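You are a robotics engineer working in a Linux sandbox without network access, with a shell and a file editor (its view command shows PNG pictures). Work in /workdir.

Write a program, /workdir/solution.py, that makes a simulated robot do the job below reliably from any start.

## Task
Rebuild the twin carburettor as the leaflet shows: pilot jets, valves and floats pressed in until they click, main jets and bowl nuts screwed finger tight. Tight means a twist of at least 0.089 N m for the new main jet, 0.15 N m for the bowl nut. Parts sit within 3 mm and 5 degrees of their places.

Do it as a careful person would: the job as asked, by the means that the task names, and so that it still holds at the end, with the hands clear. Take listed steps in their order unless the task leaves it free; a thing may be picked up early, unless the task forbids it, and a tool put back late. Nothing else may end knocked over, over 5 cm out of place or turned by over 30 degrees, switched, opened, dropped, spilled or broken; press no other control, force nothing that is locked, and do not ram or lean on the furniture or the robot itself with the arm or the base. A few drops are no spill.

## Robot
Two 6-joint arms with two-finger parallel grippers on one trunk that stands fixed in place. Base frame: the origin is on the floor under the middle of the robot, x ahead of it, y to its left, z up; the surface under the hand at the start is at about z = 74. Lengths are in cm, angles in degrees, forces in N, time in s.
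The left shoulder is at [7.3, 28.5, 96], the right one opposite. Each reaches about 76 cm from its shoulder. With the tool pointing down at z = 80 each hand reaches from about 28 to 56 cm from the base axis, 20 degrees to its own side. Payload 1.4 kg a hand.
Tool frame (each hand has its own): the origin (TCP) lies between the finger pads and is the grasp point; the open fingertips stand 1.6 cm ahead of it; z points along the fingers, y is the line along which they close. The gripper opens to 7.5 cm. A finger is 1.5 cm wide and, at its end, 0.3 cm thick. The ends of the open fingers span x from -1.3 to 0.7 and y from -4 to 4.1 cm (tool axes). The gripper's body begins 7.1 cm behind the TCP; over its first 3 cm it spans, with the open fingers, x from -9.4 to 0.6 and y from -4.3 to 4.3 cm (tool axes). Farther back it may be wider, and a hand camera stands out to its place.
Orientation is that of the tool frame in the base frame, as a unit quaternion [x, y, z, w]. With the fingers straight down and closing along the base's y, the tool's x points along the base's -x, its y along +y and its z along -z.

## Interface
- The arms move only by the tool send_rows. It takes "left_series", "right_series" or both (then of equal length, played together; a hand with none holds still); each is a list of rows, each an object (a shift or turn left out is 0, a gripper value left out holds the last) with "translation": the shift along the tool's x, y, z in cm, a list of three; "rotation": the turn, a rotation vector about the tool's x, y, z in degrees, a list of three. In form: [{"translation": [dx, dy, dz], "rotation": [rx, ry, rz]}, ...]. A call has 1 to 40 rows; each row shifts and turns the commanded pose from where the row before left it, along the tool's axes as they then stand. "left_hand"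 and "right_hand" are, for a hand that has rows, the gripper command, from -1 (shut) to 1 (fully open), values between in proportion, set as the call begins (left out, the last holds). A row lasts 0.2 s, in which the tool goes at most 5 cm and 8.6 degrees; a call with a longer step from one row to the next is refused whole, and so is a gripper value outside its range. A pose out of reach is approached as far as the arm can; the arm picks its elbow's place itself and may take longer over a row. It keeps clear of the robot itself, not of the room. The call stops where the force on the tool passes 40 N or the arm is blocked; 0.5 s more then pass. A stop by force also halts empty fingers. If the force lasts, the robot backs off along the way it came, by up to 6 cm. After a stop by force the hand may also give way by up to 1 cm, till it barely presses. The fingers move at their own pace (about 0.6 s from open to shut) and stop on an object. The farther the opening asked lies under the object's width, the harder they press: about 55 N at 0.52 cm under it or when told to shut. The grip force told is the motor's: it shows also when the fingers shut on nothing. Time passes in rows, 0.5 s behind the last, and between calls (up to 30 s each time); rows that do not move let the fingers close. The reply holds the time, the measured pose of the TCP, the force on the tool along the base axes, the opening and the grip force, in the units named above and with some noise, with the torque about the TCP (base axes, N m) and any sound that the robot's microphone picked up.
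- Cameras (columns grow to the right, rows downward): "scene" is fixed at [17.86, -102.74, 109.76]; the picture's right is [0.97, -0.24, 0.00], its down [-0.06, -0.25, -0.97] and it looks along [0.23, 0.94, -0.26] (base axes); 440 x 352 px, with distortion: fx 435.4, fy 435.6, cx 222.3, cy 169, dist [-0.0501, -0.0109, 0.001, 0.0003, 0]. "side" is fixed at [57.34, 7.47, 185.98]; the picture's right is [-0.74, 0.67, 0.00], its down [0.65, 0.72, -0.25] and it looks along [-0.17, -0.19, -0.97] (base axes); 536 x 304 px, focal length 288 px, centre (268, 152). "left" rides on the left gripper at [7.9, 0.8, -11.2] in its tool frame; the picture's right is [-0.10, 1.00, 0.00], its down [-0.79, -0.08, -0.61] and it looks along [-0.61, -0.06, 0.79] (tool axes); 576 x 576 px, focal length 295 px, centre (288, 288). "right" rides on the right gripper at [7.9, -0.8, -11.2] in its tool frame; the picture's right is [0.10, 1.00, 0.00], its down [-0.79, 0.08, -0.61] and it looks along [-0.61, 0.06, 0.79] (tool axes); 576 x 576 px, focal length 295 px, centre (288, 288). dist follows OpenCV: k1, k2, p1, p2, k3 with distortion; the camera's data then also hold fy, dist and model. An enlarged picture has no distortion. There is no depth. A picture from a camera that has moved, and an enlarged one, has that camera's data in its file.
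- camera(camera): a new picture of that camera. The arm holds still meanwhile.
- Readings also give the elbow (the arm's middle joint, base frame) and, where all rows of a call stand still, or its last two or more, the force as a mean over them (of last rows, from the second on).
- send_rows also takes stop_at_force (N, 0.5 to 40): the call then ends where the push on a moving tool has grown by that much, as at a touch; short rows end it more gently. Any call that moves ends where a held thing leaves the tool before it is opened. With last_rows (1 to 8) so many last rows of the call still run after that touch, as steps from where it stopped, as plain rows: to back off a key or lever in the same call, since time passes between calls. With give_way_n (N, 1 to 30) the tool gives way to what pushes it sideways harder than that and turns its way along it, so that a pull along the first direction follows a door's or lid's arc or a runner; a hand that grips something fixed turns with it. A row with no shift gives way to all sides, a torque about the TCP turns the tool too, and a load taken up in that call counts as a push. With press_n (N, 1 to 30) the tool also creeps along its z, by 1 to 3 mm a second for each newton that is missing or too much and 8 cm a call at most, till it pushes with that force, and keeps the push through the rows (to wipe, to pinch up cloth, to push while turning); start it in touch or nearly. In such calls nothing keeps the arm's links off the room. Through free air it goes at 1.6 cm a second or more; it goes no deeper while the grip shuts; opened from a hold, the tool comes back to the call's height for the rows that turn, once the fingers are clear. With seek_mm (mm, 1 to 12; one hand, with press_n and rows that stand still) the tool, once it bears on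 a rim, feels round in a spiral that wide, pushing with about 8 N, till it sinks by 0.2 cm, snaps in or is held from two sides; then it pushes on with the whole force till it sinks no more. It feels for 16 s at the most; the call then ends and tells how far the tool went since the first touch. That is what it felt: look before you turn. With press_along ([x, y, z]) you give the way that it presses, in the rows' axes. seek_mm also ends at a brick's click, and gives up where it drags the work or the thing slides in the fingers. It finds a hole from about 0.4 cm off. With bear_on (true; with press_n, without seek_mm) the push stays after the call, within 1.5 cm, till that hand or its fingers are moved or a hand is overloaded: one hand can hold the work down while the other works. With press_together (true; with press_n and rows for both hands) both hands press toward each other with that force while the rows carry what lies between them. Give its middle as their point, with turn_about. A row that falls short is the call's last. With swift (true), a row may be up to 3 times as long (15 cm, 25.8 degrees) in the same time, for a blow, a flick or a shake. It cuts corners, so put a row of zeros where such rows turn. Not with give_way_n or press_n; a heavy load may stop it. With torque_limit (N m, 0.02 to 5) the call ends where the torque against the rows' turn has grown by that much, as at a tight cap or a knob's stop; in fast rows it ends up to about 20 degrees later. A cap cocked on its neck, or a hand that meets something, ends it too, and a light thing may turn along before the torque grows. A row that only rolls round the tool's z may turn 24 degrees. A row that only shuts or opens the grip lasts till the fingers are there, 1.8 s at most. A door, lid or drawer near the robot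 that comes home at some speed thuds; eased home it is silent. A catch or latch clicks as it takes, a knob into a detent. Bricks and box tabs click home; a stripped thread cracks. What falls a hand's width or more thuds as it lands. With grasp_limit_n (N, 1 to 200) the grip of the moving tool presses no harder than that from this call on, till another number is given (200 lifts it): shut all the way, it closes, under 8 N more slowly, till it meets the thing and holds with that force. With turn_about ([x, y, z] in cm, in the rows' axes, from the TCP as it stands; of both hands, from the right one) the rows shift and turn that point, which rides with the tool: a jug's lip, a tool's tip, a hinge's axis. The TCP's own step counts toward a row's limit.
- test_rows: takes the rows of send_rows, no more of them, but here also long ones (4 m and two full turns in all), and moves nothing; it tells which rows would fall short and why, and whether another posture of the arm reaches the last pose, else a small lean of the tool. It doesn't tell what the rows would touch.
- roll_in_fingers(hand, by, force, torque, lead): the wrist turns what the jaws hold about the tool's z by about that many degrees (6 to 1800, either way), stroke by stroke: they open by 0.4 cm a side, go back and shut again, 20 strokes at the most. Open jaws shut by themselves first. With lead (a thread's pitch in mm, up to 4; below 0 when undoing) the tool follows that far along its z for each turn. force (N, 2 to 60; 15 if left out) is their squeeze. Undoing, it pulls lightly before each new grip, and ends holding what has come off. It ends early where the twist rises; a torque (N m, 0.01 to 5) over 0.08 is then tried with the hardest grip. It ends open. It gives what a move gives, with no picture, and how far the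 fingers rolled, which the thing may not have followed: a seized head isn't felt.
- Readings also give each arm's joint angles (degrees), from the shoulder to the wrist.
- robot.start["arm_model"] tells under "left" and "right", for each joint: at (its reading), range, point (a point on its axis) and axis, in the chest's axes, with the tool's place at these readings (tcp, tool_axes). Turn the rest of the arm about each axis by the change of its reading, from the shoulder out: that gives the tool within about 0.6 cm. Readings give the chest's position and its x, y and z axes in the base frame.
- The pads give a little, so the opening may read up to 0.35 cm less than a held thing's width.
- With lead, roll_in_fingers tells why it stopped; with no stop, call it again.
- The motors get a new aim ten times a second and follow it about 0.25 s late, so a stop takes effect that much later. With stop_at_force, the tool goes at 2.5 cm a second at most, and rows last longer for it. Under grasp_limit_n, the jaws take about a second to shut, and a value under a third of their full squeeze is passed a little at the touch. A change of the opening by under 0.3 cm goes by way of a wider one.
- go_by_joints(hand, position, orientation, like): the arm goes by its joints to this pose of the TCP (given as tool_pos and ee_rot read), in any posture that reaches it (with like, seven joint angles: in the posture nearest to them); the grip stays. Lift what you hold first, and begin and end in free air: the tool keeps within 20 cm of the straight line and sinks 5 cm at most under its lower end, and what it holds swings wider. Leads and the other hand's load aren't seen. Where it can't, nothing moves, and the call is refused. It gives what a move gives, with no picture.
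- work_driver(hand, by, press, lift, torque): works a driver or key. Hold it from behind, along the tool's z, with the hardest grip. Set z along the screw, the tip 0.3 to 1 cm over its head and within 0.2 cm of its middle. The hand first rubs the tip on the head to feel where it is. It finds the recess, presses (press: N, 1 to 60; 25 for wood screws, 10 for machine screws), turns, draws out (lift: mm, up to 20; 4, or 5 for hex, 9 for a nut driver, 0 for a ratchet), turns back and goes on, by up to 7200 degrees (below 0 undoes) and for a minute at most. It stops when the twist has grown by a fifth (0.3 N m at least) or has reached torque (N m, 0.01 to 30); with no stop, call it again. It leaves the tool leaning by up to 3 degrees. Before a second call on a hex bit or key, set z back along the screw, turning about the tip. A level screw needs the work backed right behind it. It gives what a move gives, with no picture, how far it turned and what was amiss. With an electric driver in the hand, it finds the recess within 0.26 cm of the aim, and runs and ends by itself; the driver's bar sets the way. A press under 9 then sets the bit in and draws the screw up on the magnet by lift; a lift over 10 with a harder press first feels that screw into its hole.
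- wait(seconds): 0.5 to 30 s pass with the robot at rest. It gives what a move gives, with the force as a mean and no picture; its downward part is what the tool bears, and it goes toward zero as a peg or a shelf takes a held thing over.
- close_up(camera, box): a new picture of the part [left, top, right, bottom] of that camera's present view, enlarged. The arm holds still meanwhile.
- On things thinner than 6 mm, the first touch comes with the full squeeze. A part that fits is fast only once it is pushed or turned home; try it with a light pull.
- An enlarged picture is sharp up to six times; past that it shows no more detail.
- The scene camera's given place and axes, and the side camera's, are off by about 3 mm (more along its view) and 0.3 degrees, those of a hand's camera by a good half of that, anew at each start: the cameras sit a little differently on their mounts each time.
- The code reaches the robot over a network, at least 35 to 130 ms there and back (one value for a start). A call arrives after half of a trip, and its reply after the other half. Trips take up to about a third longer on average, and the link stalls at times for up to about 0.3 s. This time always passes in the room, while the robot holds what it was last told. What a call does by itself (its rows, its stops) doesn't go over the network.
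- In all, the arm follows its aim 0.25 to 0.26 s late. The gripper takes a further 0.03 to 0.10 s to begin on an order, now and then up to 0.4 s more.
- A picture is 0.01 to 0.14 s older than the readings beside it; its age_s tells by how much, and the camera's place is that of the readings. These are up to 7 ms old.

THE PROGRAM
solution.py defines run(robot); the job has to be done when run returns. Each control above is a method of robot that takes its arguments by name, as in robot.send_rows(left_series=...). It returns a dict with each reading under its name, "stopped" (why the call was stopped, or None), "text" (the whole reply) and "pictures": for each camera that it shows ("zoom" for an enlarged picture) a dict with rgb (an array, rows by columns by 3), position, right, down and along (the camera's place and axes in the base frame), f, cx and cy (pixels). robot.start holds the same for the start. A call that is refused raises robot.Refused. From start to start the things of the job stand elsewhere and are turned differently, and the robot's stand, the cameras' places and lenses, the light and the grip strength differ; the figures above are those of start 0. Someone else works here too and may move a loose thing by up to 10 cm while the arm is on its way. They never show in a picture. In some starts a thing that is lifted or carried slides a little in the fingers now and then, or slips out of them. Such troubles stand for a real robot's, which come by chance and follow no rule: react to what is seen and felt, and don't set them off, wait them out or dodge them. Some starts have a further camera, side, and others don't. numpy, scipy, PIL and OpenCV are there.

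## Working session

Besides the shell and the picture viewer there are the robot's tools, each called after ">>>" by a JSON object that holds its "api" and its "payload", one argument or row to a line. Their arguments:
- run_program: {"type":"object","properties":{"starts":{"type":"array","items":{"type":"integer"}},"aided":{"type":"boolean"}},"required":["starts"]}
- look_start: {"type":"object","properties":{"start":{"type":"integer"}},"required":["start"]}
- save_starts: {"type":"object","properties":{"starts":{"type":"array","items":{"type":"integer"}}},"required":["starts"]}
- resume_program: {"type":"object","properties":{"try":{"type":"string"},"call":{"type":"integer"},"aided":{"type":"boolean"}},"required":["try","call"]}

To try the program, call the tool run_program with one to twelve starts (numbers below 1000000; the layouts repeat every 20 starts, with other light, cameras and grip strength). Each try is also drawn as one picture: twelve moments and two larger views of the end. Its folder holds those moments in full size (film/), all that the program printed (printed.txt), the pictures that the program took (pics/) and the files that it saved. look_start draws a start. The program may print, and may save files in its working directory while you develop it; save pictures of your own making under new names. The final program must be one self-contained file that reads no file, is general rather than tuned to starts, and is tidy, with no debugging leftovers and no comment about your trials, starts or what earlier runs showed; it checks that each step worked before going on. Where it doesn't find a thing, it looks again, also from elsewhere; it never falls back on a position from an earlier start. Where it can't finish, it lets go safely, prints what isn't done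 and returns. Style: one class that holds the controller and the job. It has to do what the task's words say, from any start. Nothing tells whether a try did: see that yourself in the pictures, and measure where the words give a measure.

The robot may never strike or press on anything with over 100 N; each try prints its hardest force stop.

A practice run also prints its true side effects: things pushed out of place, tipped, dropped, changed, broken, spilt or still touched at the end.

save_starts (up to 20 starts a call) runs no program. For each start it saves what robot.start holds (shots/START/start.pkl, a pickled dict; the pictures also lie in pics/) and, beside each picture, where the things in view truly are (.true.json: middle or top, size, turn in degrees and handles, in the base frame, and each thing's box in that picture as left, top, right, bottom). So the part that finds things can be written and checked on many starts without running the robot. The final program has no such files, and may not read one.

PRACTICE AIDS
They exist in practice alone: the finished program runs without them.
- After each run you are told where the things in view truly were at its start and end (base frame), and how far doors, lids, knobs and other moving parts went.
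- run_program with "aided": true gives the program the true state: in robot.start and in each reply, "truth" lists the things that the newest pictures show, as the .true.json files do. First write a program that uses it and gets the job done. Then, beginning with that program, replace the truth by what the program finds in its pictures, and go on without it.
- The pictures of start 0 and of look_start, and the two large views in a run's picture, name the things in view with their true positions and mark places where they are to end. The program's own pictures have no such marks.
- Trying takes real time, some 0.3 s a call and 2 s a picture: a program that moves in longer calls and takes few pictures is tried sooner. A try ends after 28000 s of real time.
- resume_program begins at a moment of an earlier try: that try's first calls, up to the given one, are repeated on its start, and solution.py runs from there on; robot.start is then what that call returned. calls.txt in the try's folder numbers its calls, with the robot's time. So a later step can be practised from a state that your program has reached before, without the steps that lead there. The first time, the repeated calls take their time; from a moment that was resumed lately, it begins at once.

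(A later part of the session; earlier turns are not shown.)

```bash
cd /workdir && wc -l src/*.py dev/*.py
```

```text
   202 src/a_geometry.py
   112 src/b_shapes.py
   141 src/c_vision.py
   164 src/d_things.py
    89 src/e_calibration.py
   163 src/g_planning.py
   140 src/h_control.py
   206 src/i_handling.py
     9 dev/build.py
    63 dev/cal2.py
    35 dev/cal3.py
    36 dev/cal4.py
    31 dev/cal5.py
    17 dev/cal6.py
    42 dev/cal7.py
    57 dev/debug.py
     7 dev/ed.py
    75 dev/explib.py
    41 dev/kinfit.py
    28 dev/m_big.py
    25 dev/m_carb.py
    40 dev/m_fing.py
    27 dev/m_small.py
    34 dev/m_tray.py
    60 dev/meas.py
    13 dev/mont.py
    22 dev/off.py
    15 dev/plot.py
    10 dev/recal.py
    27 dev/rings.py
    65 dev/sfm.py
    10 dev/x1.py
    22 dev/x2.py
    13 dev/x3.py
    26 dev/x4.py
    10 dev/x5.py
    31 dev/x6.py
    17 dev/x7.py
    33 dev/x_lib.py
     6 dev/x_survey.py
  2164 total
```

```bash
cd /workdir && cat src/a_geometry.py src/b_shapes.py
```

```text
"""Rebuilds the twin carburettor in the leaflet's order.

Lengths are in cm. Poses are 4 x 4 matrices. Angles are in degrees, except joint vectors (radians).
"""
import functools
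import itertools
import math
from types import SimpleNamespace as Record

import cv2
import numpy as np
from scipy.spatial.transform import Rotation

HANDS = ("left", "right")
BENCH = 74.0
UP = np.array([0.0, 0.0, 1.0])


# ---------------------------------------------------------------- poses

def shift(x=0.0, y=0.0, z=0.0):
    pose = np.eye(4)
    pose[:3, 3] = x, y, z
    return pose


def turn(axis, degrees):
    i, j = {"x": (1, 2), "y": (2, 0), "z": (0, 1)}[axis]
    c, s = math.cos(math.radians(degrees)), math.sin(math.radians(degrees))
    pose = np.eye(4)
    pose[i, i], pose[i, j], pose[j, i], pose[j, j] = c, -s, s, c
    return pose


def inverse(pose):
    back = np.eye(4)
    back[:3, :3] = pose[:3, :3].T
    back[:3, 3] = -pose[:3, 3] @ pose[:3, :3]
    return back


def apply(pose, points):
    return np.asarray(points, float) @ pose[:3, :3].T + pose[:3, 3]


def length(vectors):
    return np.sqrt(np.sum(np.square(vectors), axis=-1))


def unit(vectors):
    return vectors / (length(vectors)[..., None] + 1e-12)


def wrap(degrees, period=360.0):
    return (degrees + period / 2) % period - period / 2


def heading(vector):
    return math.degrees(math.atan2(vector[1], vector[0]))


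def angle(a, b):
    return math.degrees(math.acos(min(1.0, max(-1.0, float(unit(a) @ unit(b))))))


def nudged(pose, step):
    """The pose shifted by step[:3] and turned by the rotation vector step[3:], in its own axes."""
    change = shift(*step[:3])
    change[:3, :3] = cv2.Rodrigues(np.radians(np.asarray(step[3:], float)))[0]
    return pose @ change


def offset(origin, pose):
    """The step with which nudged() leads from origin to pose."""
    change = inverse(origin) @ pose
    return np.r_[change[:3, 3], Rotation.from_matrix(change[:3, :3]).as_rotvec(degrees=True)]


def blend(start, end, count):
    step = offset(start, end)
    return [nudged(start, step * (i + 1) / count) for i in range(count)]


def aimed(pose, axis):
    """The pose turned the shortest way so that its z lies along axis."""
    local = unit(axis @ pose[:3, :3])
    return nudged(pose, np.r_[0, 0, 0, unit(np.cross(UP, local)) * angle(UP, local)])


# ---------------------------------------------------------------- arms

ARM_BASE = {"left": np.array([6.0, 30.0, 96.0]), "right": np.array([6.0, -30.0, 96.0])}
LINKS = [((0, 0, 0), "z"), ((2, 0, 0), "y"), ((0, 0, 26.4), "y"), ((24.5, 0, 6), "y"), ((7.4, 0, 0), "z"),
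         ((0, 0, 0), "x")]
FLANGE = shift(16.635, 0, -4.4) @ turn("y", 90)
JOINT_RANGE = np.radians([[-148, 148], [-88, 118], [-72, 85], [-88, 88], [-88, 88], [-118, 118]])
JOINT_PLAY = np.array([-0.105, 0.02, 0, 0.15, 0.15, 0])
JOINT_STIFFNESS = np.array([80, 80, 80, 10, 10, 10])
JOINT_SAG = np.array([0, 0.04, 0.11, 0, 0.3, 0])


def joint_frames(hand, joints):
    pose, frames = shift(*ARM_BASE[hand]), []
    for (link, axis), value in zip(LINKS, np.degrees(joints)):
        step = turn(axis, value)
        step[:3, 3] = link
        pose = pose @ step
        frames.append(pose)
    return frames


def forward(hand, joints):
    return joint_frames(hand, joints)[-1] @ FLANGE


def backward(hand, tool):
    """Joint angles for a tool pose; beyond reach the elbow's angle lies outside its range."""
    wrist = tool @ inverse(FLANGE)
    x, y, z = wrist[:3, 3] - ARM_BASE[hand]
    swing = math.atan2(y, x)
    axes = turn("z", -math.degrees(swing)) @ wrist
    slope = math.atan2(-axes[2, 0], axes[0, 0])
    out, up = math.hypot(x, y) - 2 - 7.4 * math.cos(slope), z + 7.4 * math.sin(slope)
    upper, lower = 26.4, math.hypot(24.5, 6)
    bend = math.acos(min(1.0, max(-1.0, (out ** 2 + up ** 2 - upper ** 2 - lower ** 2) / (2 * upper * lower))))
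    shoulder = math.atan2(out, up) - math.atan2(lower * math.sin(bend), upper + lower * math.cos(bend))
    elbow = bend - math.atan2(24.5, 6)
    return np.array([swing, shoulder, elbow, slope - shoulder - elbow, math.asin(min(1.0, max(-1.0, axes[1, 0]))),
                     math.atan2(-axes[1, 2], axes[1, 1])])


def joint_margin(joints):
    return math.degrees(min((joints - JOINT_RANGE[:, 0]).min(), (JOINT_RANGE[:, 1] - joints).min()))


def load_torques(hand, joints, point, force, torque):
    """The joint torques (N m) with which the hand exerts this force (N) and torque (N m) at the point."""
    return np.array([frame[:3, "xyz".index(axis)] @ (np.cross(point - frame[:3, 3], force) / 100 + torque)
                     for frame, (_, axis) in zip(joint_frames(hand, joints), LINKS)])


def weight_torques(joints):
    """Torques (N m) of the arm's own weight about the shoulder, the elbow and the first two wrist joints."""
    shoulder, forearm, slope = np.cumsum(joints[1:4])
    wrist = (1.05 + 0.69 * math.cos(joints[4])) * math.cos(slope)
    elbow = wrist + 4.95 * math.cos(forearm) + 1.21 * math.sin(forearm)
    return np.array([0, elbow + 8.5 * math.sin(shoulder), elbow, wrist,
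                     -0.69 * math.sin(joints[4]) * math.sin(slope), 0])


def joint_errors(trim, joints, swing):
    """True minus read joint angles: each joint's offset and sag, and its play taken up by weight or the last swing."""
    torques = weight_torques(joints)
    return np.radians(trim[:6] + JOINT_SAG * torques + JOINT_PLAY * np.r_[swing, np.tanh(torques[1:] / 0.15)])


def stand_error(hand, trim):
    return nudged(shift(*ARM_BASE[hand]), trim[6:12]) @ shift(*-ARM_BASE[hand])


def true_tool(hand, trim, joints, swing):
    return stand_error(hand, trim) @ forward(hand, joints + joint_errors(trim, joints, swing))


def read_joints(hand, trim, tool, swing=0.0):
    """The joint readings at which the tool truly has this pose."""
    joints = backward(hand, inverse(stand_error(hand, trim)) @ tool)
    return joints - joint_errors(trim, joints - np.radians(trim[:6]), swing)


def pointing(yaw, pitch):
    """Fingers down with the camera behind them, then raised forward by pitch and turned by yaw."""
    return turn("z", yaw) @ turn("y", 180 - pitch)


# ---------------------------------------------------------------- pictures

def camera_pose(picture):
    pose = shift(*picture["position"])
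    axes = np.column_stack([picture["right"], picture["down"], picture["along"]])
    pose[:3, :3] = Rotation.from_matrix(axes).as_matrix()
    return pose


def project(view, points):
    local = (np.asarray(points, float) - view.pose[:3, 3]) @ view.pose[:3, :3]
    return view.centre + view.f * local[..., :2] / np.maximum(local[..., 2:], 0.5)


def cast(view, pixels, height):
    """Where the rays through these pixels meet the level plane at that height."""
    flat = (np.asarray(pixels, float) - view.centre) / view.f
    rays = flat @ view.pose[:3, :2].T + view.pose[:3, 2]
    return view.pose[:3, 3] + rays * (height - view.pose[2, 3]) / np.minimum(rays[..., 2:], -1e-3)


def from_above(view, image, height, corner, size, cell):
    """The image redrawn on a level grid at that height; columns run along x and rows along y."""
    lens = np.array([[view.f, 0, view.centre[0]], [0, view.f, view.centre[1]], [0, 0, 1]])
    grid = np.array([[cell, 0, corner[0]], [0, cell, corner[1]], [0, 0, height], [0, 0, 1]])
    return cv2.warpPerspective(image, lens @ inverse(view.pose)[:3] @ grid, size,
                               flags=cv2.INTER_LINEAR | cv2.WARP_INVERSE_MAP)
from a_geometry import *


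# ---------------------------------------------------------------- shapes

def circle(radius, z, count=32):
    angles = np.arange(count) * 2 * np.pi / count
    return np.column_stack([radius * np.cos(angles), radius * np.sin(angles), np.full(count, z)])


def hexagon(flats, z):
    return circle(flats / math.sqrt(3), z, 6)


def rounded(half_x, half_y, radius, z):
    corners = np.array([[1, 1, 0], [-1, 1, 0], [-1, -1, 0], [1, -1, 0]]) * [half_x - radius, half_y - radius, 0]
    if radius == 0:
        return corners + [0, 0, z]
    arc = circle(radius, z, 24)
    return np.vstack([corner + arc[np.arange(6 * i, 6 * i + 7) % 24] for i, corner in enumerate(corners)])


def loft(rings, at=np.eye(4), seen=True, solid=True):
    """A skin over a stack of level rings, outside upward and then down any bore."""
    return Record(rings=np.array(rings, float), at=at, seen=seen, solid=solid)


def lathe(profile, at=np.eye(4), **kind):
    return loft([circle(radius, z) for radius, z in profile], at, **kind)


def block(xs, ys, zs, at=np.eye(4), radius=0, **kind):
    rings = [rounded((xs[1] - xs[0]) / 2, (ys[1] - ys[0]) / 2, radius, z) for z in zs]
    return loft(rings, at @ shift(sum(xs) / 2, sum(ys) / 2), **kind)


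def loft_edges(piece):
    """Each edge's two ends and the normals of the two faces that meet in it."""
    rings, after = piece.rings, np.roll(piece.rings, -1, axis=1)
    faces = unit(np.cross(after[1:] - rings[:-1], rings[1:] - after[:-1]))
    cap = np.broadcast_to(UP, faces[:1].shape)
    bore = rings[-1, 0, 2] < rings[-2, 0, 2]
    inward = unit(np.cross(UP, after[-1:] - rings[-1:]))
    capped = np.concatenate([-cap, faces, inward if bore else cap])
    around = np.stack([rings, after, capped[:-1], capped[1:]], axis=2)
    upward = np.stack([rings[:-1], rings[1:], np.roll(faces, 1, axis=1), faces], axis=2)
    edges = np.concatenate([around, upward]).reshape(-1, 4, 3) @ piece.at[:3, :3].T
    edges[:, :2] += piece.at[:3, 3]
    return edges


def loft_solids(piece):
    """Convex solids, each as 26 planes (normal, -distance), that fill the loft's rising stretches."""
    sides, solids = circle(1, 0, 24), []
    for low, high in zip(piece.rings[:-1], piece.rings[1:]):
        rise = high[0, 2] - low[0, 2]
        if rise > 0.1:
            near, far = (low @ sides.T).max(0), (high @ sides.T).max(0)
            lean = (far - near) / rise
            walls = np.column_stack([sides[:, :2], -lean, lean * low[0, 2] - near]) / np.hypot(1, lean)[:, None]
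            planes = np.vstack([walls, [0, 0, -1, low[0, 2]], [0, 0, 1, -high[0, 2]]])
            solids.append((planes @ inverse(piece.at), apply(piece.at, np.vstack([low, high]))))
    return solids


def shape_from(edges, solids, spacing):
    """Edge samples for matching pictures, and convex solids for hiding and for clearance."""
    spans = length(edges[:, 1] - edges[:, 0])
    sharp = np.sum(edges[:, 2] * edges[:, 3], axis=1) < 0.9
    marks = np.arange(spacing / 2, spans.sum(), spacing)
    owner = np.searchsorted(np.cumsum(spans), marks)
    tangents = unit(edges[owner, 1] - edges[owner, 0])
    points = edges[owner, 1] - tangents * (np.cumsum(spans)[owner] - marks)[:, None]
    middles = np.array([(corners.min(0) + corners.max(0)) / 2 for _, corners in solids])
    return Record(points=points, tangents=tangents, faces=edges[owner, 2:], sharp=sharp[owner], spacing=spacing,
                  planes=np.array([planes for planes, _ in solids], np.float32), middles=middles,
                  radii=np.array([length(corners - m).max() for (_, corners), m in zip(solids, middles)]),
                  hulls=[corners for _, corners in solids], corners=np.unique(np.round(edges[:, 0], 3), axis=0))


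def make_shape(pieces, spacing):
    edges = np.concatenate([loft_edges(piece) for piece in pieces if piece.seen])
    return shape_from(edges, [solid for piece in pieces if piece.solid for solid in loft_solids(piece)], spacing)


def thinned(points, cell):
    return points[np.unique(np.round(points / cell), axis=0, return_index=True)[1]]


def hidden(shape, pose, eye, points, margin=-0.03):
    """Which of the points the shape, grown by margin, hides from the eye."""
    back = inverse(pose)
    eye, points = apply(back, eye), apply(back, points)
    rays, to_middles = unit(points - eye), shape.middles - eye
    ray, solid = np.nonzero(np.sum(to_middles ** 2, axis=1) - (rays @ to_middles.T) ** 2
                            < (shape.radii + margin) ** 2)
    at_eye = (shape.planes @ np.r_[eye, 1].astype(np.float32) - np.float32(margin))[solid]
    rate = (shape.planes[solid, :, :3] @ (points - eye).astype(np.float32)[ray, :, None])[..., 0] + np.float32(1e-9)
    crossing = -at_eye / rate
    enter, leave = np.where(rate < 0, crossing, 0).max(1), np.where(rate > 0, crossing, 1).min(1)
    return np.bincount(ray[enter < leave], minlength=len(points)) > 0


def clearance(shape, pose, points, limit=2.0):
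    """The least distance from the points to the shape, at most limit; negative inside."""
    points = apply(inverse(pose), points)
    gaps = np.sum(points ** 2, axis=1)[:, None] + np.sum(shape.middles ** 2, axis=1) - 2 * points @ shape.middles.T
    point, solid = np.nonzero(gaps < (shape.radii + limit) ** 2)
    if len(point) == 0:
        return limit
    extended = np.column_stack([points, np.ones(len(points))]).astype(np.float32)
    return min(limit, float((shape.planes[solid] @ extended[point, :, None]).max(1).min()))
```

```bash
cd /workdir && cat src/c_vision.py src/d_things.py
```

```text
from b_shapes import *


# ---------------------------------------------------------------- matching shapes to pictures

def outline(shape, pose, view, screens=(), most=500):
    """The shape's edge samples that the view can see: points (own axes), pixels, image normals, length (cm)."""
    eye = view.pose[:3, 3]
    facing = np.einsum("nfi,ni->nf", shape.faces, apply(inverse(pose), eye) - shape.points) > 0
    index = np.nonzero(np.where(shape.sharp, facing.any(1), facing[:, 0] != facing[:, 1]))[0]
    pixels = project(view, apply(pose, shape.points[index]))
    index = index[((pixels > 4) & (pixels < np.array(view.rgb.shape[1::-1]) - 5)).all(1)]
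    stride = max(1, math.ceil(len(index) / most))
    index = index[::stride]
    for screen in [(shape, pose, -0.03), *screens]:
        index = index[~hidden(screen[0], screen[1], eye, apply(pose, shape.points[index]), screen[2])]
    points = shape.points[index]
    pixels = project(view, apply(pose, points))
    along = unit(project(view, apply(pose, points + 0.01 * shape.tangents[index])) - pixels)
    return Record(points=points, pixels=pixels, normals=along[:, ::-1] * [1, -1],
                  length=len(index) * stride * shape.spacing)


def smoothed(view, level):
    """The picture with evened-out contrast, halved in size level times."""
    if level not in view.cache:
        view.cache[level] = cv2.pyrDown(smoothed(view, level - 1)) if level else cv2.GaussianBlur(
            np.log(np.arange(256, dtype=np.float32) + 40)[view.rgb], (0, 0), 0.8)
    return view.cache[level]


def edges_across(view, seen, reach):
    """Offsets (pixels) and strengths (0 to 1) of the picture's edges along each normal of an outline."""
    level = min(3, max(0, math.ceil(math.log2(reach / 8))))
    scale, count = 2 ** level, math.ceil(reach / 2 ** level) + 2
    steps = np.arange(-count, count + 1)
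    spots = (seen.pixels / scale)[:, None] + steps[:, None] * seen.normals[:, None]
    along = (seen.normals[:, ::-1] * [1, -1])[:, None]
    lines = [cv2.remap(smoothed(view, level), (spots + k * along).astype(np.float32), None, cv2.INTER_LINEAR,
                       borderMode=cv2.BORDER_REPLICATE) for k in (-1.5, 0, 1.5)]
    profile = sum(lines) / 3
    slope, sideways = length(profile[:, 2:] - profile[:, :-2]) / 2, length(lines[2] - lines[0])[:, 2:-2] / 3
    before, middle, after = slope[:, :-2], slope[:, 1:-1], slope[:, 2:]
    peak = (middle > before) & (middle >= after) & (sideways < 0.6 * middle)
    fine = 0.5 * (after - before) / np.maximum(2 * middle - before - after, 1e-6)
    return (steps[2:-2] + np.where(peak, fine, 0)) * scale, peak * middle ** 2 / (middle ** 2 + 0.025 ** 2)


def fit(shape, pose, views, spread, reaches, screens=(), prior=None, slack=0.0):
    """Moves the pose until the shape's edges lie on the pictures' edges.

    spread: how far (cm, degrees, own axes) it may be from prior. reaches: how far (cm) to look, round by round.
    slack: how far (cm) each view's own aim may be off. Gives the pose, the share of the outline that lies on
    edges, the outline's length and the pose's uncertainty.
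    """
    prior = pose if prior is None else prior
    stiffness = 1 / np.square(np.r_[spread, np.full(2 * len(views), slack)] + 1e-4)
    aims = np.zeros(2 * len(views))
    result = Record(pose=pose, share=0.0, length=0.0, sigma=np.array(spread, float))
    for reach in reaches:
        terms = []
        for i, view in enumerate(views):
            seen = outline(shape, pose, view, [*screens, *view.screens])
            if len(seen.points) < 8:
                continue
            to_camera = inverse(view.pose) @ pose
            local = apply(to_camera, seen.points)
            zoom = view.f / np.median(local[:, 2])
            pull = np.column_stack([seen.normals, -np.sum(seen.normals * local[:, :2], axis=1) / local[:, 2]])
            pull = (pull * view.f / local[:, 2:]) @ to_camera[:3, :3]
            rates = np.zeros((len(pull), len(stiffness)))
            rates[:, :3], rates[:, 3:6] = pull, np.radians(np.cross(seen.points, pull))
            rates[:, 6 + 2 * i:8 + 2 * i] = seen.normals * zoom
            seen.pixels += aims[2 * i:2 * i + 2] * zoom
            width = max(2.5, reach * zoom)
            terms.append((rates, *edges_across(view, seen, width), width, seen.length))
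        if not terms:
            return result
        state, step = np.r_[offset(prior, pose), aims], np.zeros(len(stiffness))
        for narrow in (0.6, 0.5, 0.4, 0.3, 0.3):
            matrix, vector, on_edges = np.diag(stiffness), -stiffness * state, 0.0
            for rates, offsets, strengths, width, span in terms:
                sigma = max(1.0, narrow * width)
                weights = strengths * np.exp(-0.5 * ((offsets - (rates @ step)[:, None]) / sigma) ** 2)
                best = np.arange(len(weights)), weights.argmax(1)
                weighted = rates.T * weights[best] * min(1.0, 60 / len(rates)) / sigma ** 2
                matrix, vector = matrix + weighted @ rates, vector + weighted @ offsets[best]
                on_edges += span * weights[best].mean()
            step = np.linalg.solve(matrix, vector)
        pose, aims = nudged(pose, step[:6]), aims + step[6:]
        total = sum(term[4] for term in terms)
        result = Record(pose=pose, share=on_edges / total, length=total / len(terms),
                        sigma=np.sqrt(np.diag(np.linalg.inv(matrix)))[:6])
    return result


def edge_directions(view, level):
    """Per pixel the edge's direction as a complex number of doubled angle, fading where there is none."""
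    if ("directions", level) not in view.cache:
        image = smoothed(view, level)
        across, down = (cv2.Sobel(image, cv2.CV_32F, *order, scale=1 / 8) for order in ((1, 0), (0, 1)))
        xx, yy, xy = ((a * b) @ np.ones(3, np.float32) for a, b in ((across, across), (down, down), (across, down)))
        field = np.dstack([xx - yy, 2 * xy]) / (xx + yy + np.float32(0.04 ** 2))[..., None]
        view.cache["directions", level] = field.view(np.complex64)[..., 0]
    return view.cache["directions", level]


def sweep(shape, poses, view, radius, cell, screens=()):
    """Slides each pose across the view by up to radius (cm), in steps of about cell (cm), at about its height.

    Gives for each the best pose, how well the edges' directions agree there and the outline's length, the best first.
    """
    found = []
    for pose in poses:
        seen = outline(shape, pose, view, screens, most=160)
        if len(seen.points) < 8:
            continue
        zoom = view.f / apply(inverse(view.pose), pose[:3, 3])[2]
        level = min(3, max(0, round(math.log2(cell * zoom))))
        scale = 2 ** level
        count = min(60, math.ceil(radius * zoom / scale))
        if ("windows", level, count) not in view.cache:
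            padded = np.pad(edge_directions(view, level), count + 1)
            view.cache["windows", level, count] = np.lib.stride_tricks.sliding_window_view(padded, (2 * count + 1,) * 2)
        columns, rows = np.round(seen.pixels / scale).astype(int).T + 1
        wanted = ((seen.normals @ [1, -1j]) ** 2).astype(np.complex64)
        scores = np.tensordot(wanted, view.cache["windows", level, count][rows, columns], 1).real / len(rows)
        row, column = np.unravel_index(scores.argmax(), scores.shape)
        ray = apply(pose, seen.points.mean(0)) - view.pose[:3, 3]
        move = view.pose[:3, :2] @ [column - count, row - count] * scale * (ray @ view.pose[:3, 2]) / view.f
        move -= ray * (move * [1, 1, 40] @ ray) / (ray * [1, 1, 40] @ ray)
        found.append(Record(score=float(scores[row, column]), pose=shift(*move) @ pose, length=seen.length))
    return sorted(found, key=lambda item: -item.score)


def match(shape, poses, view, radius, spread, screens, tries=2):
    """The best fit within radius (cm) of any of the poses."""
    starts = sweep(shape, poses, view, radius, shape.spacing, screens + view.screens) if view else []
    fits = [fit(shape, start.pose, [view], spread, np.array([5, 3, 2, 1, 0.5]) * shape.spacing, screens)
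            for start in starts[:tries]]
    return max(fits, key=lambda found: found.share, default=Record(pose=poses[0], share=0.0, length=0.0))
from c_vision import *


# ---------------------------------------------------------------- the things of the job

RIM = 10.8
CHAMBERS = (shift(-5.5, 0, RIM), shift(5.5, 0, RIM))
SIDES = (-1, 1)


def frame_pieces(low, high, at=np.eye(4)):
    """The rounded frame that a chamber's wall and a gasket have in common."""
    pieces = [loft([rounded(3.3, 4.2, 0.91, low), rounded(3.3, 4.2, 0.91, high), rounded(2.6, 3.5, 0.53, high),
                    rounded(2.6, 3.5, 0.53, low)], at, solid=False)]
    for half in (at, at @ turn("z", 180)):
        pieces += [block((2.6, 3.3), (-3.5, 3.5), (low, high), half, seen=False),
                   block((-2.6, 2.6), (3.5, 4.2), (low, high), half, seen=False)]
    return pieces


def ear_pieces(height):
    return [lathe([(0.65, 0), (0.65, height), (0.31, height), (0.31, 0)], shift(0, 4.65 * side)) for side in SIDES]


def chamber_pieces(at):
    pieces = frame_pieces(-0.8, 0, at) + [
        lathe([(0.635, -0.8), (0.635, 1.55), (0.585, 1.6), (0.505, 1.6), (0.395, 1.5)], at),
        lathe([(0.525, -0.8), (0.525, 0.6), (0.375, 0.6), (0.255, 0.5)], at @ shift(0, -1.8)),
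        lathe([(0.685, -0.8), (0.685, 0), (0.525, 0), (0.415, -0.1)], at @ shift(0, 1.7)),
        block((-3.2, 3.2), (-4.1, 4.1), (-1.2, -0.8), at, 0.9, seen=False)]
    for side in SIDES:
        dowel, fork = at @ shift(0, 4.65 * side), at @ shift(0.95 * side, 3)
        pieces += [lathe([(0.65, -0.78), (0.65, -0.05), (0.6, 0), (0.25, 0), (0.25, 0.945), (0.1, 1.1)], dowel),
                   block((-0.2, 0.2), (-0.375, 0.375), (-0.8, 0.98), fork),
                   block((-0.2, 0.2), (-0.375, -0.335), (0.98, 1.5), fork),
                   block((-0.2, 0.2), (0.335, 0.375), (0.98, 1.5), fork)]
    return pieces


def body_pieces():
    pieces = [block((-11.2, 11.2), (-7, 5.4), (0, 1.2)), block((-9, 9), (-4.5, 3), (4.5, 8), seen=False)]
    for side in SIDES:
        pieces += [lathe([(4.5, 1.2), (4.5, 2.5), (3, 4.2), (3.2, 9.6)], shift(5.5 * side), seen=False),
                   lathe([(2.5, -5.3), (3, 5.4)], shift(5.5 * side, 0, 6.5) @ turn("x", -90), seen=False)]
    return pieces


def float_pieces():
    rings = [rounded(0.66 - inset, 2.38 - inset, 0.51 - inset, z)
             for inset, z in ((0.175, 0), (0, 0.175), (0, 2.195), (0.175, 2.37))]
    return [loft(rings, shift(1.695 * side, -0.26)) for side in SIDES] + [
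        block((-1.19, 1.19), (1.22, 2.07), (1.85, 2.07)), block((-0.6, 0.6), (2.07, 3.21), (1.87, 2.07)),
        lathe([(0.12, -1.18), (0.12, 1.18)], shift(0, 3, 1.98) @ turn("y", 90))]


def bowl_pieces():
    return ear_pieces(0.4) + [
        loft([rounded(3.3, 4.2, 0.91, 0), rounded(3.3, 4.2, 0.91, 0.4), rounded(2.8, 3.7, 0.65, 0.4),
              *(rounded(2.8 - inset, 3.7 - inset, 0.65 - inset, z)
                for inset, z in ((0, 2.8), (0.04, 2.93), (0.13, 3.04), (0.28, 3.1)))]),
        lathe([(1.31, 3.1), (1.31, 3.5), (1.02, 3.5), (0.93, 3.41)]),
        block((-0.08, 0.08), (1.3, 3.05), (3.1, 3.3)), block((-0.08, 0.08), (-3.05, -1.3), (3.1, 3.3))]


def tray_pieces():
    return [block((-10, 10), (-12, 12), (0, 0.8)), block((-9, 9), (-11.2, -8.4), (0.8, 3.4)),
            lathe([(0.55, 0.8), (0.55, 2.1), (0.45, 2.2)], shift(5, -3.8)),
            *(block((0.8, 9.2), (y - 0.4, y + 0.4), (0.8, 1.8)) for y in (3.1, 8.5)),
            *(lathe([(radius, 3.39), (radius, 3.4)], shift(x, -9.8))
              for x, radius in ((-6.6, 0.41), (2.2, 0.27), (6.6, 0.42)))]


def finger_pieces(opening, levels):
    """levels: each a z of the tool with the finger's back and front edge and its inner and outer face there."""
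    return [loft([rounded((front - back) / 2, (outer - inner) / 2, 0, z)
                  + [(front + back) / 2, side * (opening + inner + outer) / 2, 0]
                  for z, back, front, inner, outer in levels]) for side in SIDES]


def hand_shape(opening):
    """The space that the gripper, the wrist and the camera take up."""
    reach = max(4.4, opening / 2 + 2.5)
    fingers = finger_pieces(opening, ((-6.2, -9.4, 0.7, 0.3, 2.4), (-5.1, -9.4, 0.7, 0.25, 2.4),
                                      (-3.5, -5.5, 0.7, 0.18, 1.5), (-2, -3.85, 0.7, 0.1, 1.0),
                                      (-0.42, -2.22, 0.7, 0.02, 0.62), (1.1, -0.75, 0.7, 0, 0.36),
                                      (1.6, -0.6, 0.7, 0, 0.27)))
    shape = make_shape(fingers + [
        block((-9.4, 0.7), (-reach, reach), (-8.3, -6.2)), lathe([(3, -20), (3, -8.3)], shift(-4.4)),
        block((-1.5, 8.5), (-1, 1), (-13, -12)), block((8.3, 10.5), (-2, 2), (-13.8, -11.4))], 0.15)
    tip = shape.points[:, 2] > -0.4
    shape.cloud = np.vstack([shape.corners[shape.corners[:, 2] > -7], shape.corners[shape.corners[:, 0] > 8],
                             shape.points[tip], thinned(shape.points[~tip], 2.2)])
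    return shape


def fingertips(opening):
    shape = make_shape(finger_pieces(opening, ((-2, -3.85, 0.7, 0.2, 0.94), (-0.42, -2.22, 0.7, 0.02, 0.51),
                                               (1.4, -0.45, 0.7, -0.01, 0.19), (1.6, -0.1, 0.55, 0.03, 0.19))), 0.04)
    tip = shape.points[:, 2] > -0.3
    shape.points, shape.tangents, shape.faces = shape.points[tip], shape.tangents[tip], shape.faces[tip]
    shape.sharp = np.zeros(tip.sum(), bool)
    return shape


def make_kind(name, pieces, spacing, **traits):
    shape = make_shape(pieces, spacing)
    low, high = shape.corners.min(0), shape.corners.max(0)
    usual = {"period": 0, "pins": [(0, 0, 0)], "squeeze": 30, "push": 0, "twist": 0, "thread": 0, "lying": None,
             "sink": 0.4, "outlook": 8}
    return Record(name=name, pieces=pieces, shape=shape, middle=(low + high) / 2, height=high[2],
                  size=length(high - low), **{**usual, **traits},
                  cloud=np.vstack([thinned(shape.corners, 2 * spacing), thinned(shape.points[shape.sharp], 4 * spacing)]))


# A part's origin is at its foot. seat: its place in a chamber. period: the turn after which it looks the same.
# holds: where the pads may take it, with the turn of the hand and the width there. pins: the points that have to
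# meet the chamber's holes, dowels or forks. entry: how far over its seat they first do. squeeze: the grip (N).
# push: the most that may be needed to click it in (N). twist: the torque that screws it tight, with a margin (N m).
# thread: how far over its seat the thread begins. lying: the height of its foot and its lean on its side.
TUBE = make_kind("emulsion tube", [lathe([
    (0.26, 0), (0.375, 0.12), (0.375, 2.3), (0.55, 2.3), (0.55, 2.44), (0.52, 2.47), (0.55, 2.5), (0.55, 3.155),
    (0.52, 3.2), (0.375, 3.2), (0.275, 3.1)])], 0.04,
    seat=shift(0, 0, -0.7), holds=[((0, 0, 2.75), 0, 1.1)], entry=2.3, lying=(0.37, 85.6))
PILOT = make_kind("pilot jet", [lathe([
    (0.14, 0), (0.24, 0.1), (0.24, 1.2), (0.382, 1.2), (0.422, 1.24), (0.422, 2.155), (0.382, 2.2), (0.075, 2.2),
    (0.075, 2.19)]), lathe([(0.26, 0.89), (0.26, 1.05)])], 0.04,
    seat=shift(0, -1.8, -0.6), holds=[((0, 0, 1.78), 0, 0.84)], entry=1.2, push=16, lying=(0.42, 90))
VALVE = make_kind("float valve", [lathe([
    (0.28, 0), (0.4, 0.12), (0.4, 0.78), (0.46, 0.78), (0.5, 0.82), (0.5, 1.54), (0.46, 1.58), (0.16, 1.58),
    (0.16, 1.68), (0.1, 1.74)]), lathe([(0.415, 0.36), (0.415, 0.56)])], 0.04,
    seat=shift(0, 1.7, -0.78), holds=[((0, 0, 1.48), 0, 1.0)], entry=0.78, sink=-0.2, push=19, lying=(0.5, 90))
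MAIN = make_kind("main jet", [
    lathe([(0.17, 0), (0.25, 0.08), (0.25, 0.6)]), lathe([(0.08, 1.49), (0.08, 1.5)]),
    loft([hexagon(0.78, 0.6), hexagon(0.9, 0.66), hexagon(0.9, 1.44), hexagon(0.78, 1.5)])], 0.04,
    seat=shift(0, 0, 1.9), period=60, holds=[((0, 0, 1.12), 0, 0.9)], entry=0.6, sink=0.2, twist=0.16, thread=0.24,
    lying=(0.45, 90))
FLOAT = make_kind("float", float_pieces(), 0.1, seat=shift(0, 0, -0.75), period=360, entry=0.75, sink=0.2, push=13, outlook=14,
                  holds=[((0, 1.0, 1.4), 90 * side, 4.7) for side in SIDES], pins=[(0.95 * side, 3, 1.98) for side in SIDES])
GASKET = make_kind("gasket", frame_pieces(0, 0.2) + ear_pieces(0.2), 0.1, seat=shift(), period=180, entry=1.1,
                   holds=[((0, 0, 0.15), 90, 6.6)],
                   pins=[(0, 4.65 * side, 0) for side in SIDES], squeeze=6, outlook=16)
BOWL = make_kind("bowl", bowl_pieces(), 0.12, seat=shift(0, 0, 0.2), period=180, entry=0.9, outlook=40,
                 holds=[((0, 0, 1.8), 90, 5.6)], pins=[(0, 4.65 * side, 0) for side in SIDES])
NUT = make_kind("bowl nut", [
    lathe([(0.85, 0), (0.9, 0.05), (0.9, 2.77), (1.25, 2.77), (1.25, 2.89), (1.21, 2.93)]),
    lathe([(0.74, 0), (0.74, 0.01)]), loft([hexagon(1.7, 2.93), hexagon(1.7, 3.86), hexagon(1.58, 3.93)])], 0.06,
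    seat=shift(0, 0, 0.93), period=60, holds=[((0, 0, 3.45), 0, 1.7)], entry=2.77, outlook=16, twist=0.25, thread=0.46,
    lying=(0.89, 82.7))
LEAFLET_ORDER = (TUBE, PILOT, VALVE, MAIN, FLOAT, GASKET, BOWL, NUT)

CHAMBER_PIECES = [piece for at in CHAMBERS for piece in chamber_pieces(at)]
CHAMBER_PAIR = make_shape(CHAMBER_PIECES, 0.08)
CARB = make_kind("carburettor", CHAMBER_PIECES + body_pieces(), 0.1)
TRAY = make_kind("parts board", tray_pieces(), 0.3)
STAND = make_kind("robot's stand", [block((-12, 16), (-50, 50), (83, 89))], 0.5)


@functools.lru_cache(maxsize=2)
def assembly(seated):
    """The chambers with their large parts, given as pairs of a name and a chamber."""
    return make_shape(CHAMBER_PIECES + [
        loft(piece.rings, CHAMBERS[chamber] @ kind.seat @ piece.at, piece.seen, piece.solid)
        for kind in LEAFLET_ORDER for chamber in (0, 1) if (kind.name, chamber) in seated for piece in kind.pieces], 0.08)
```

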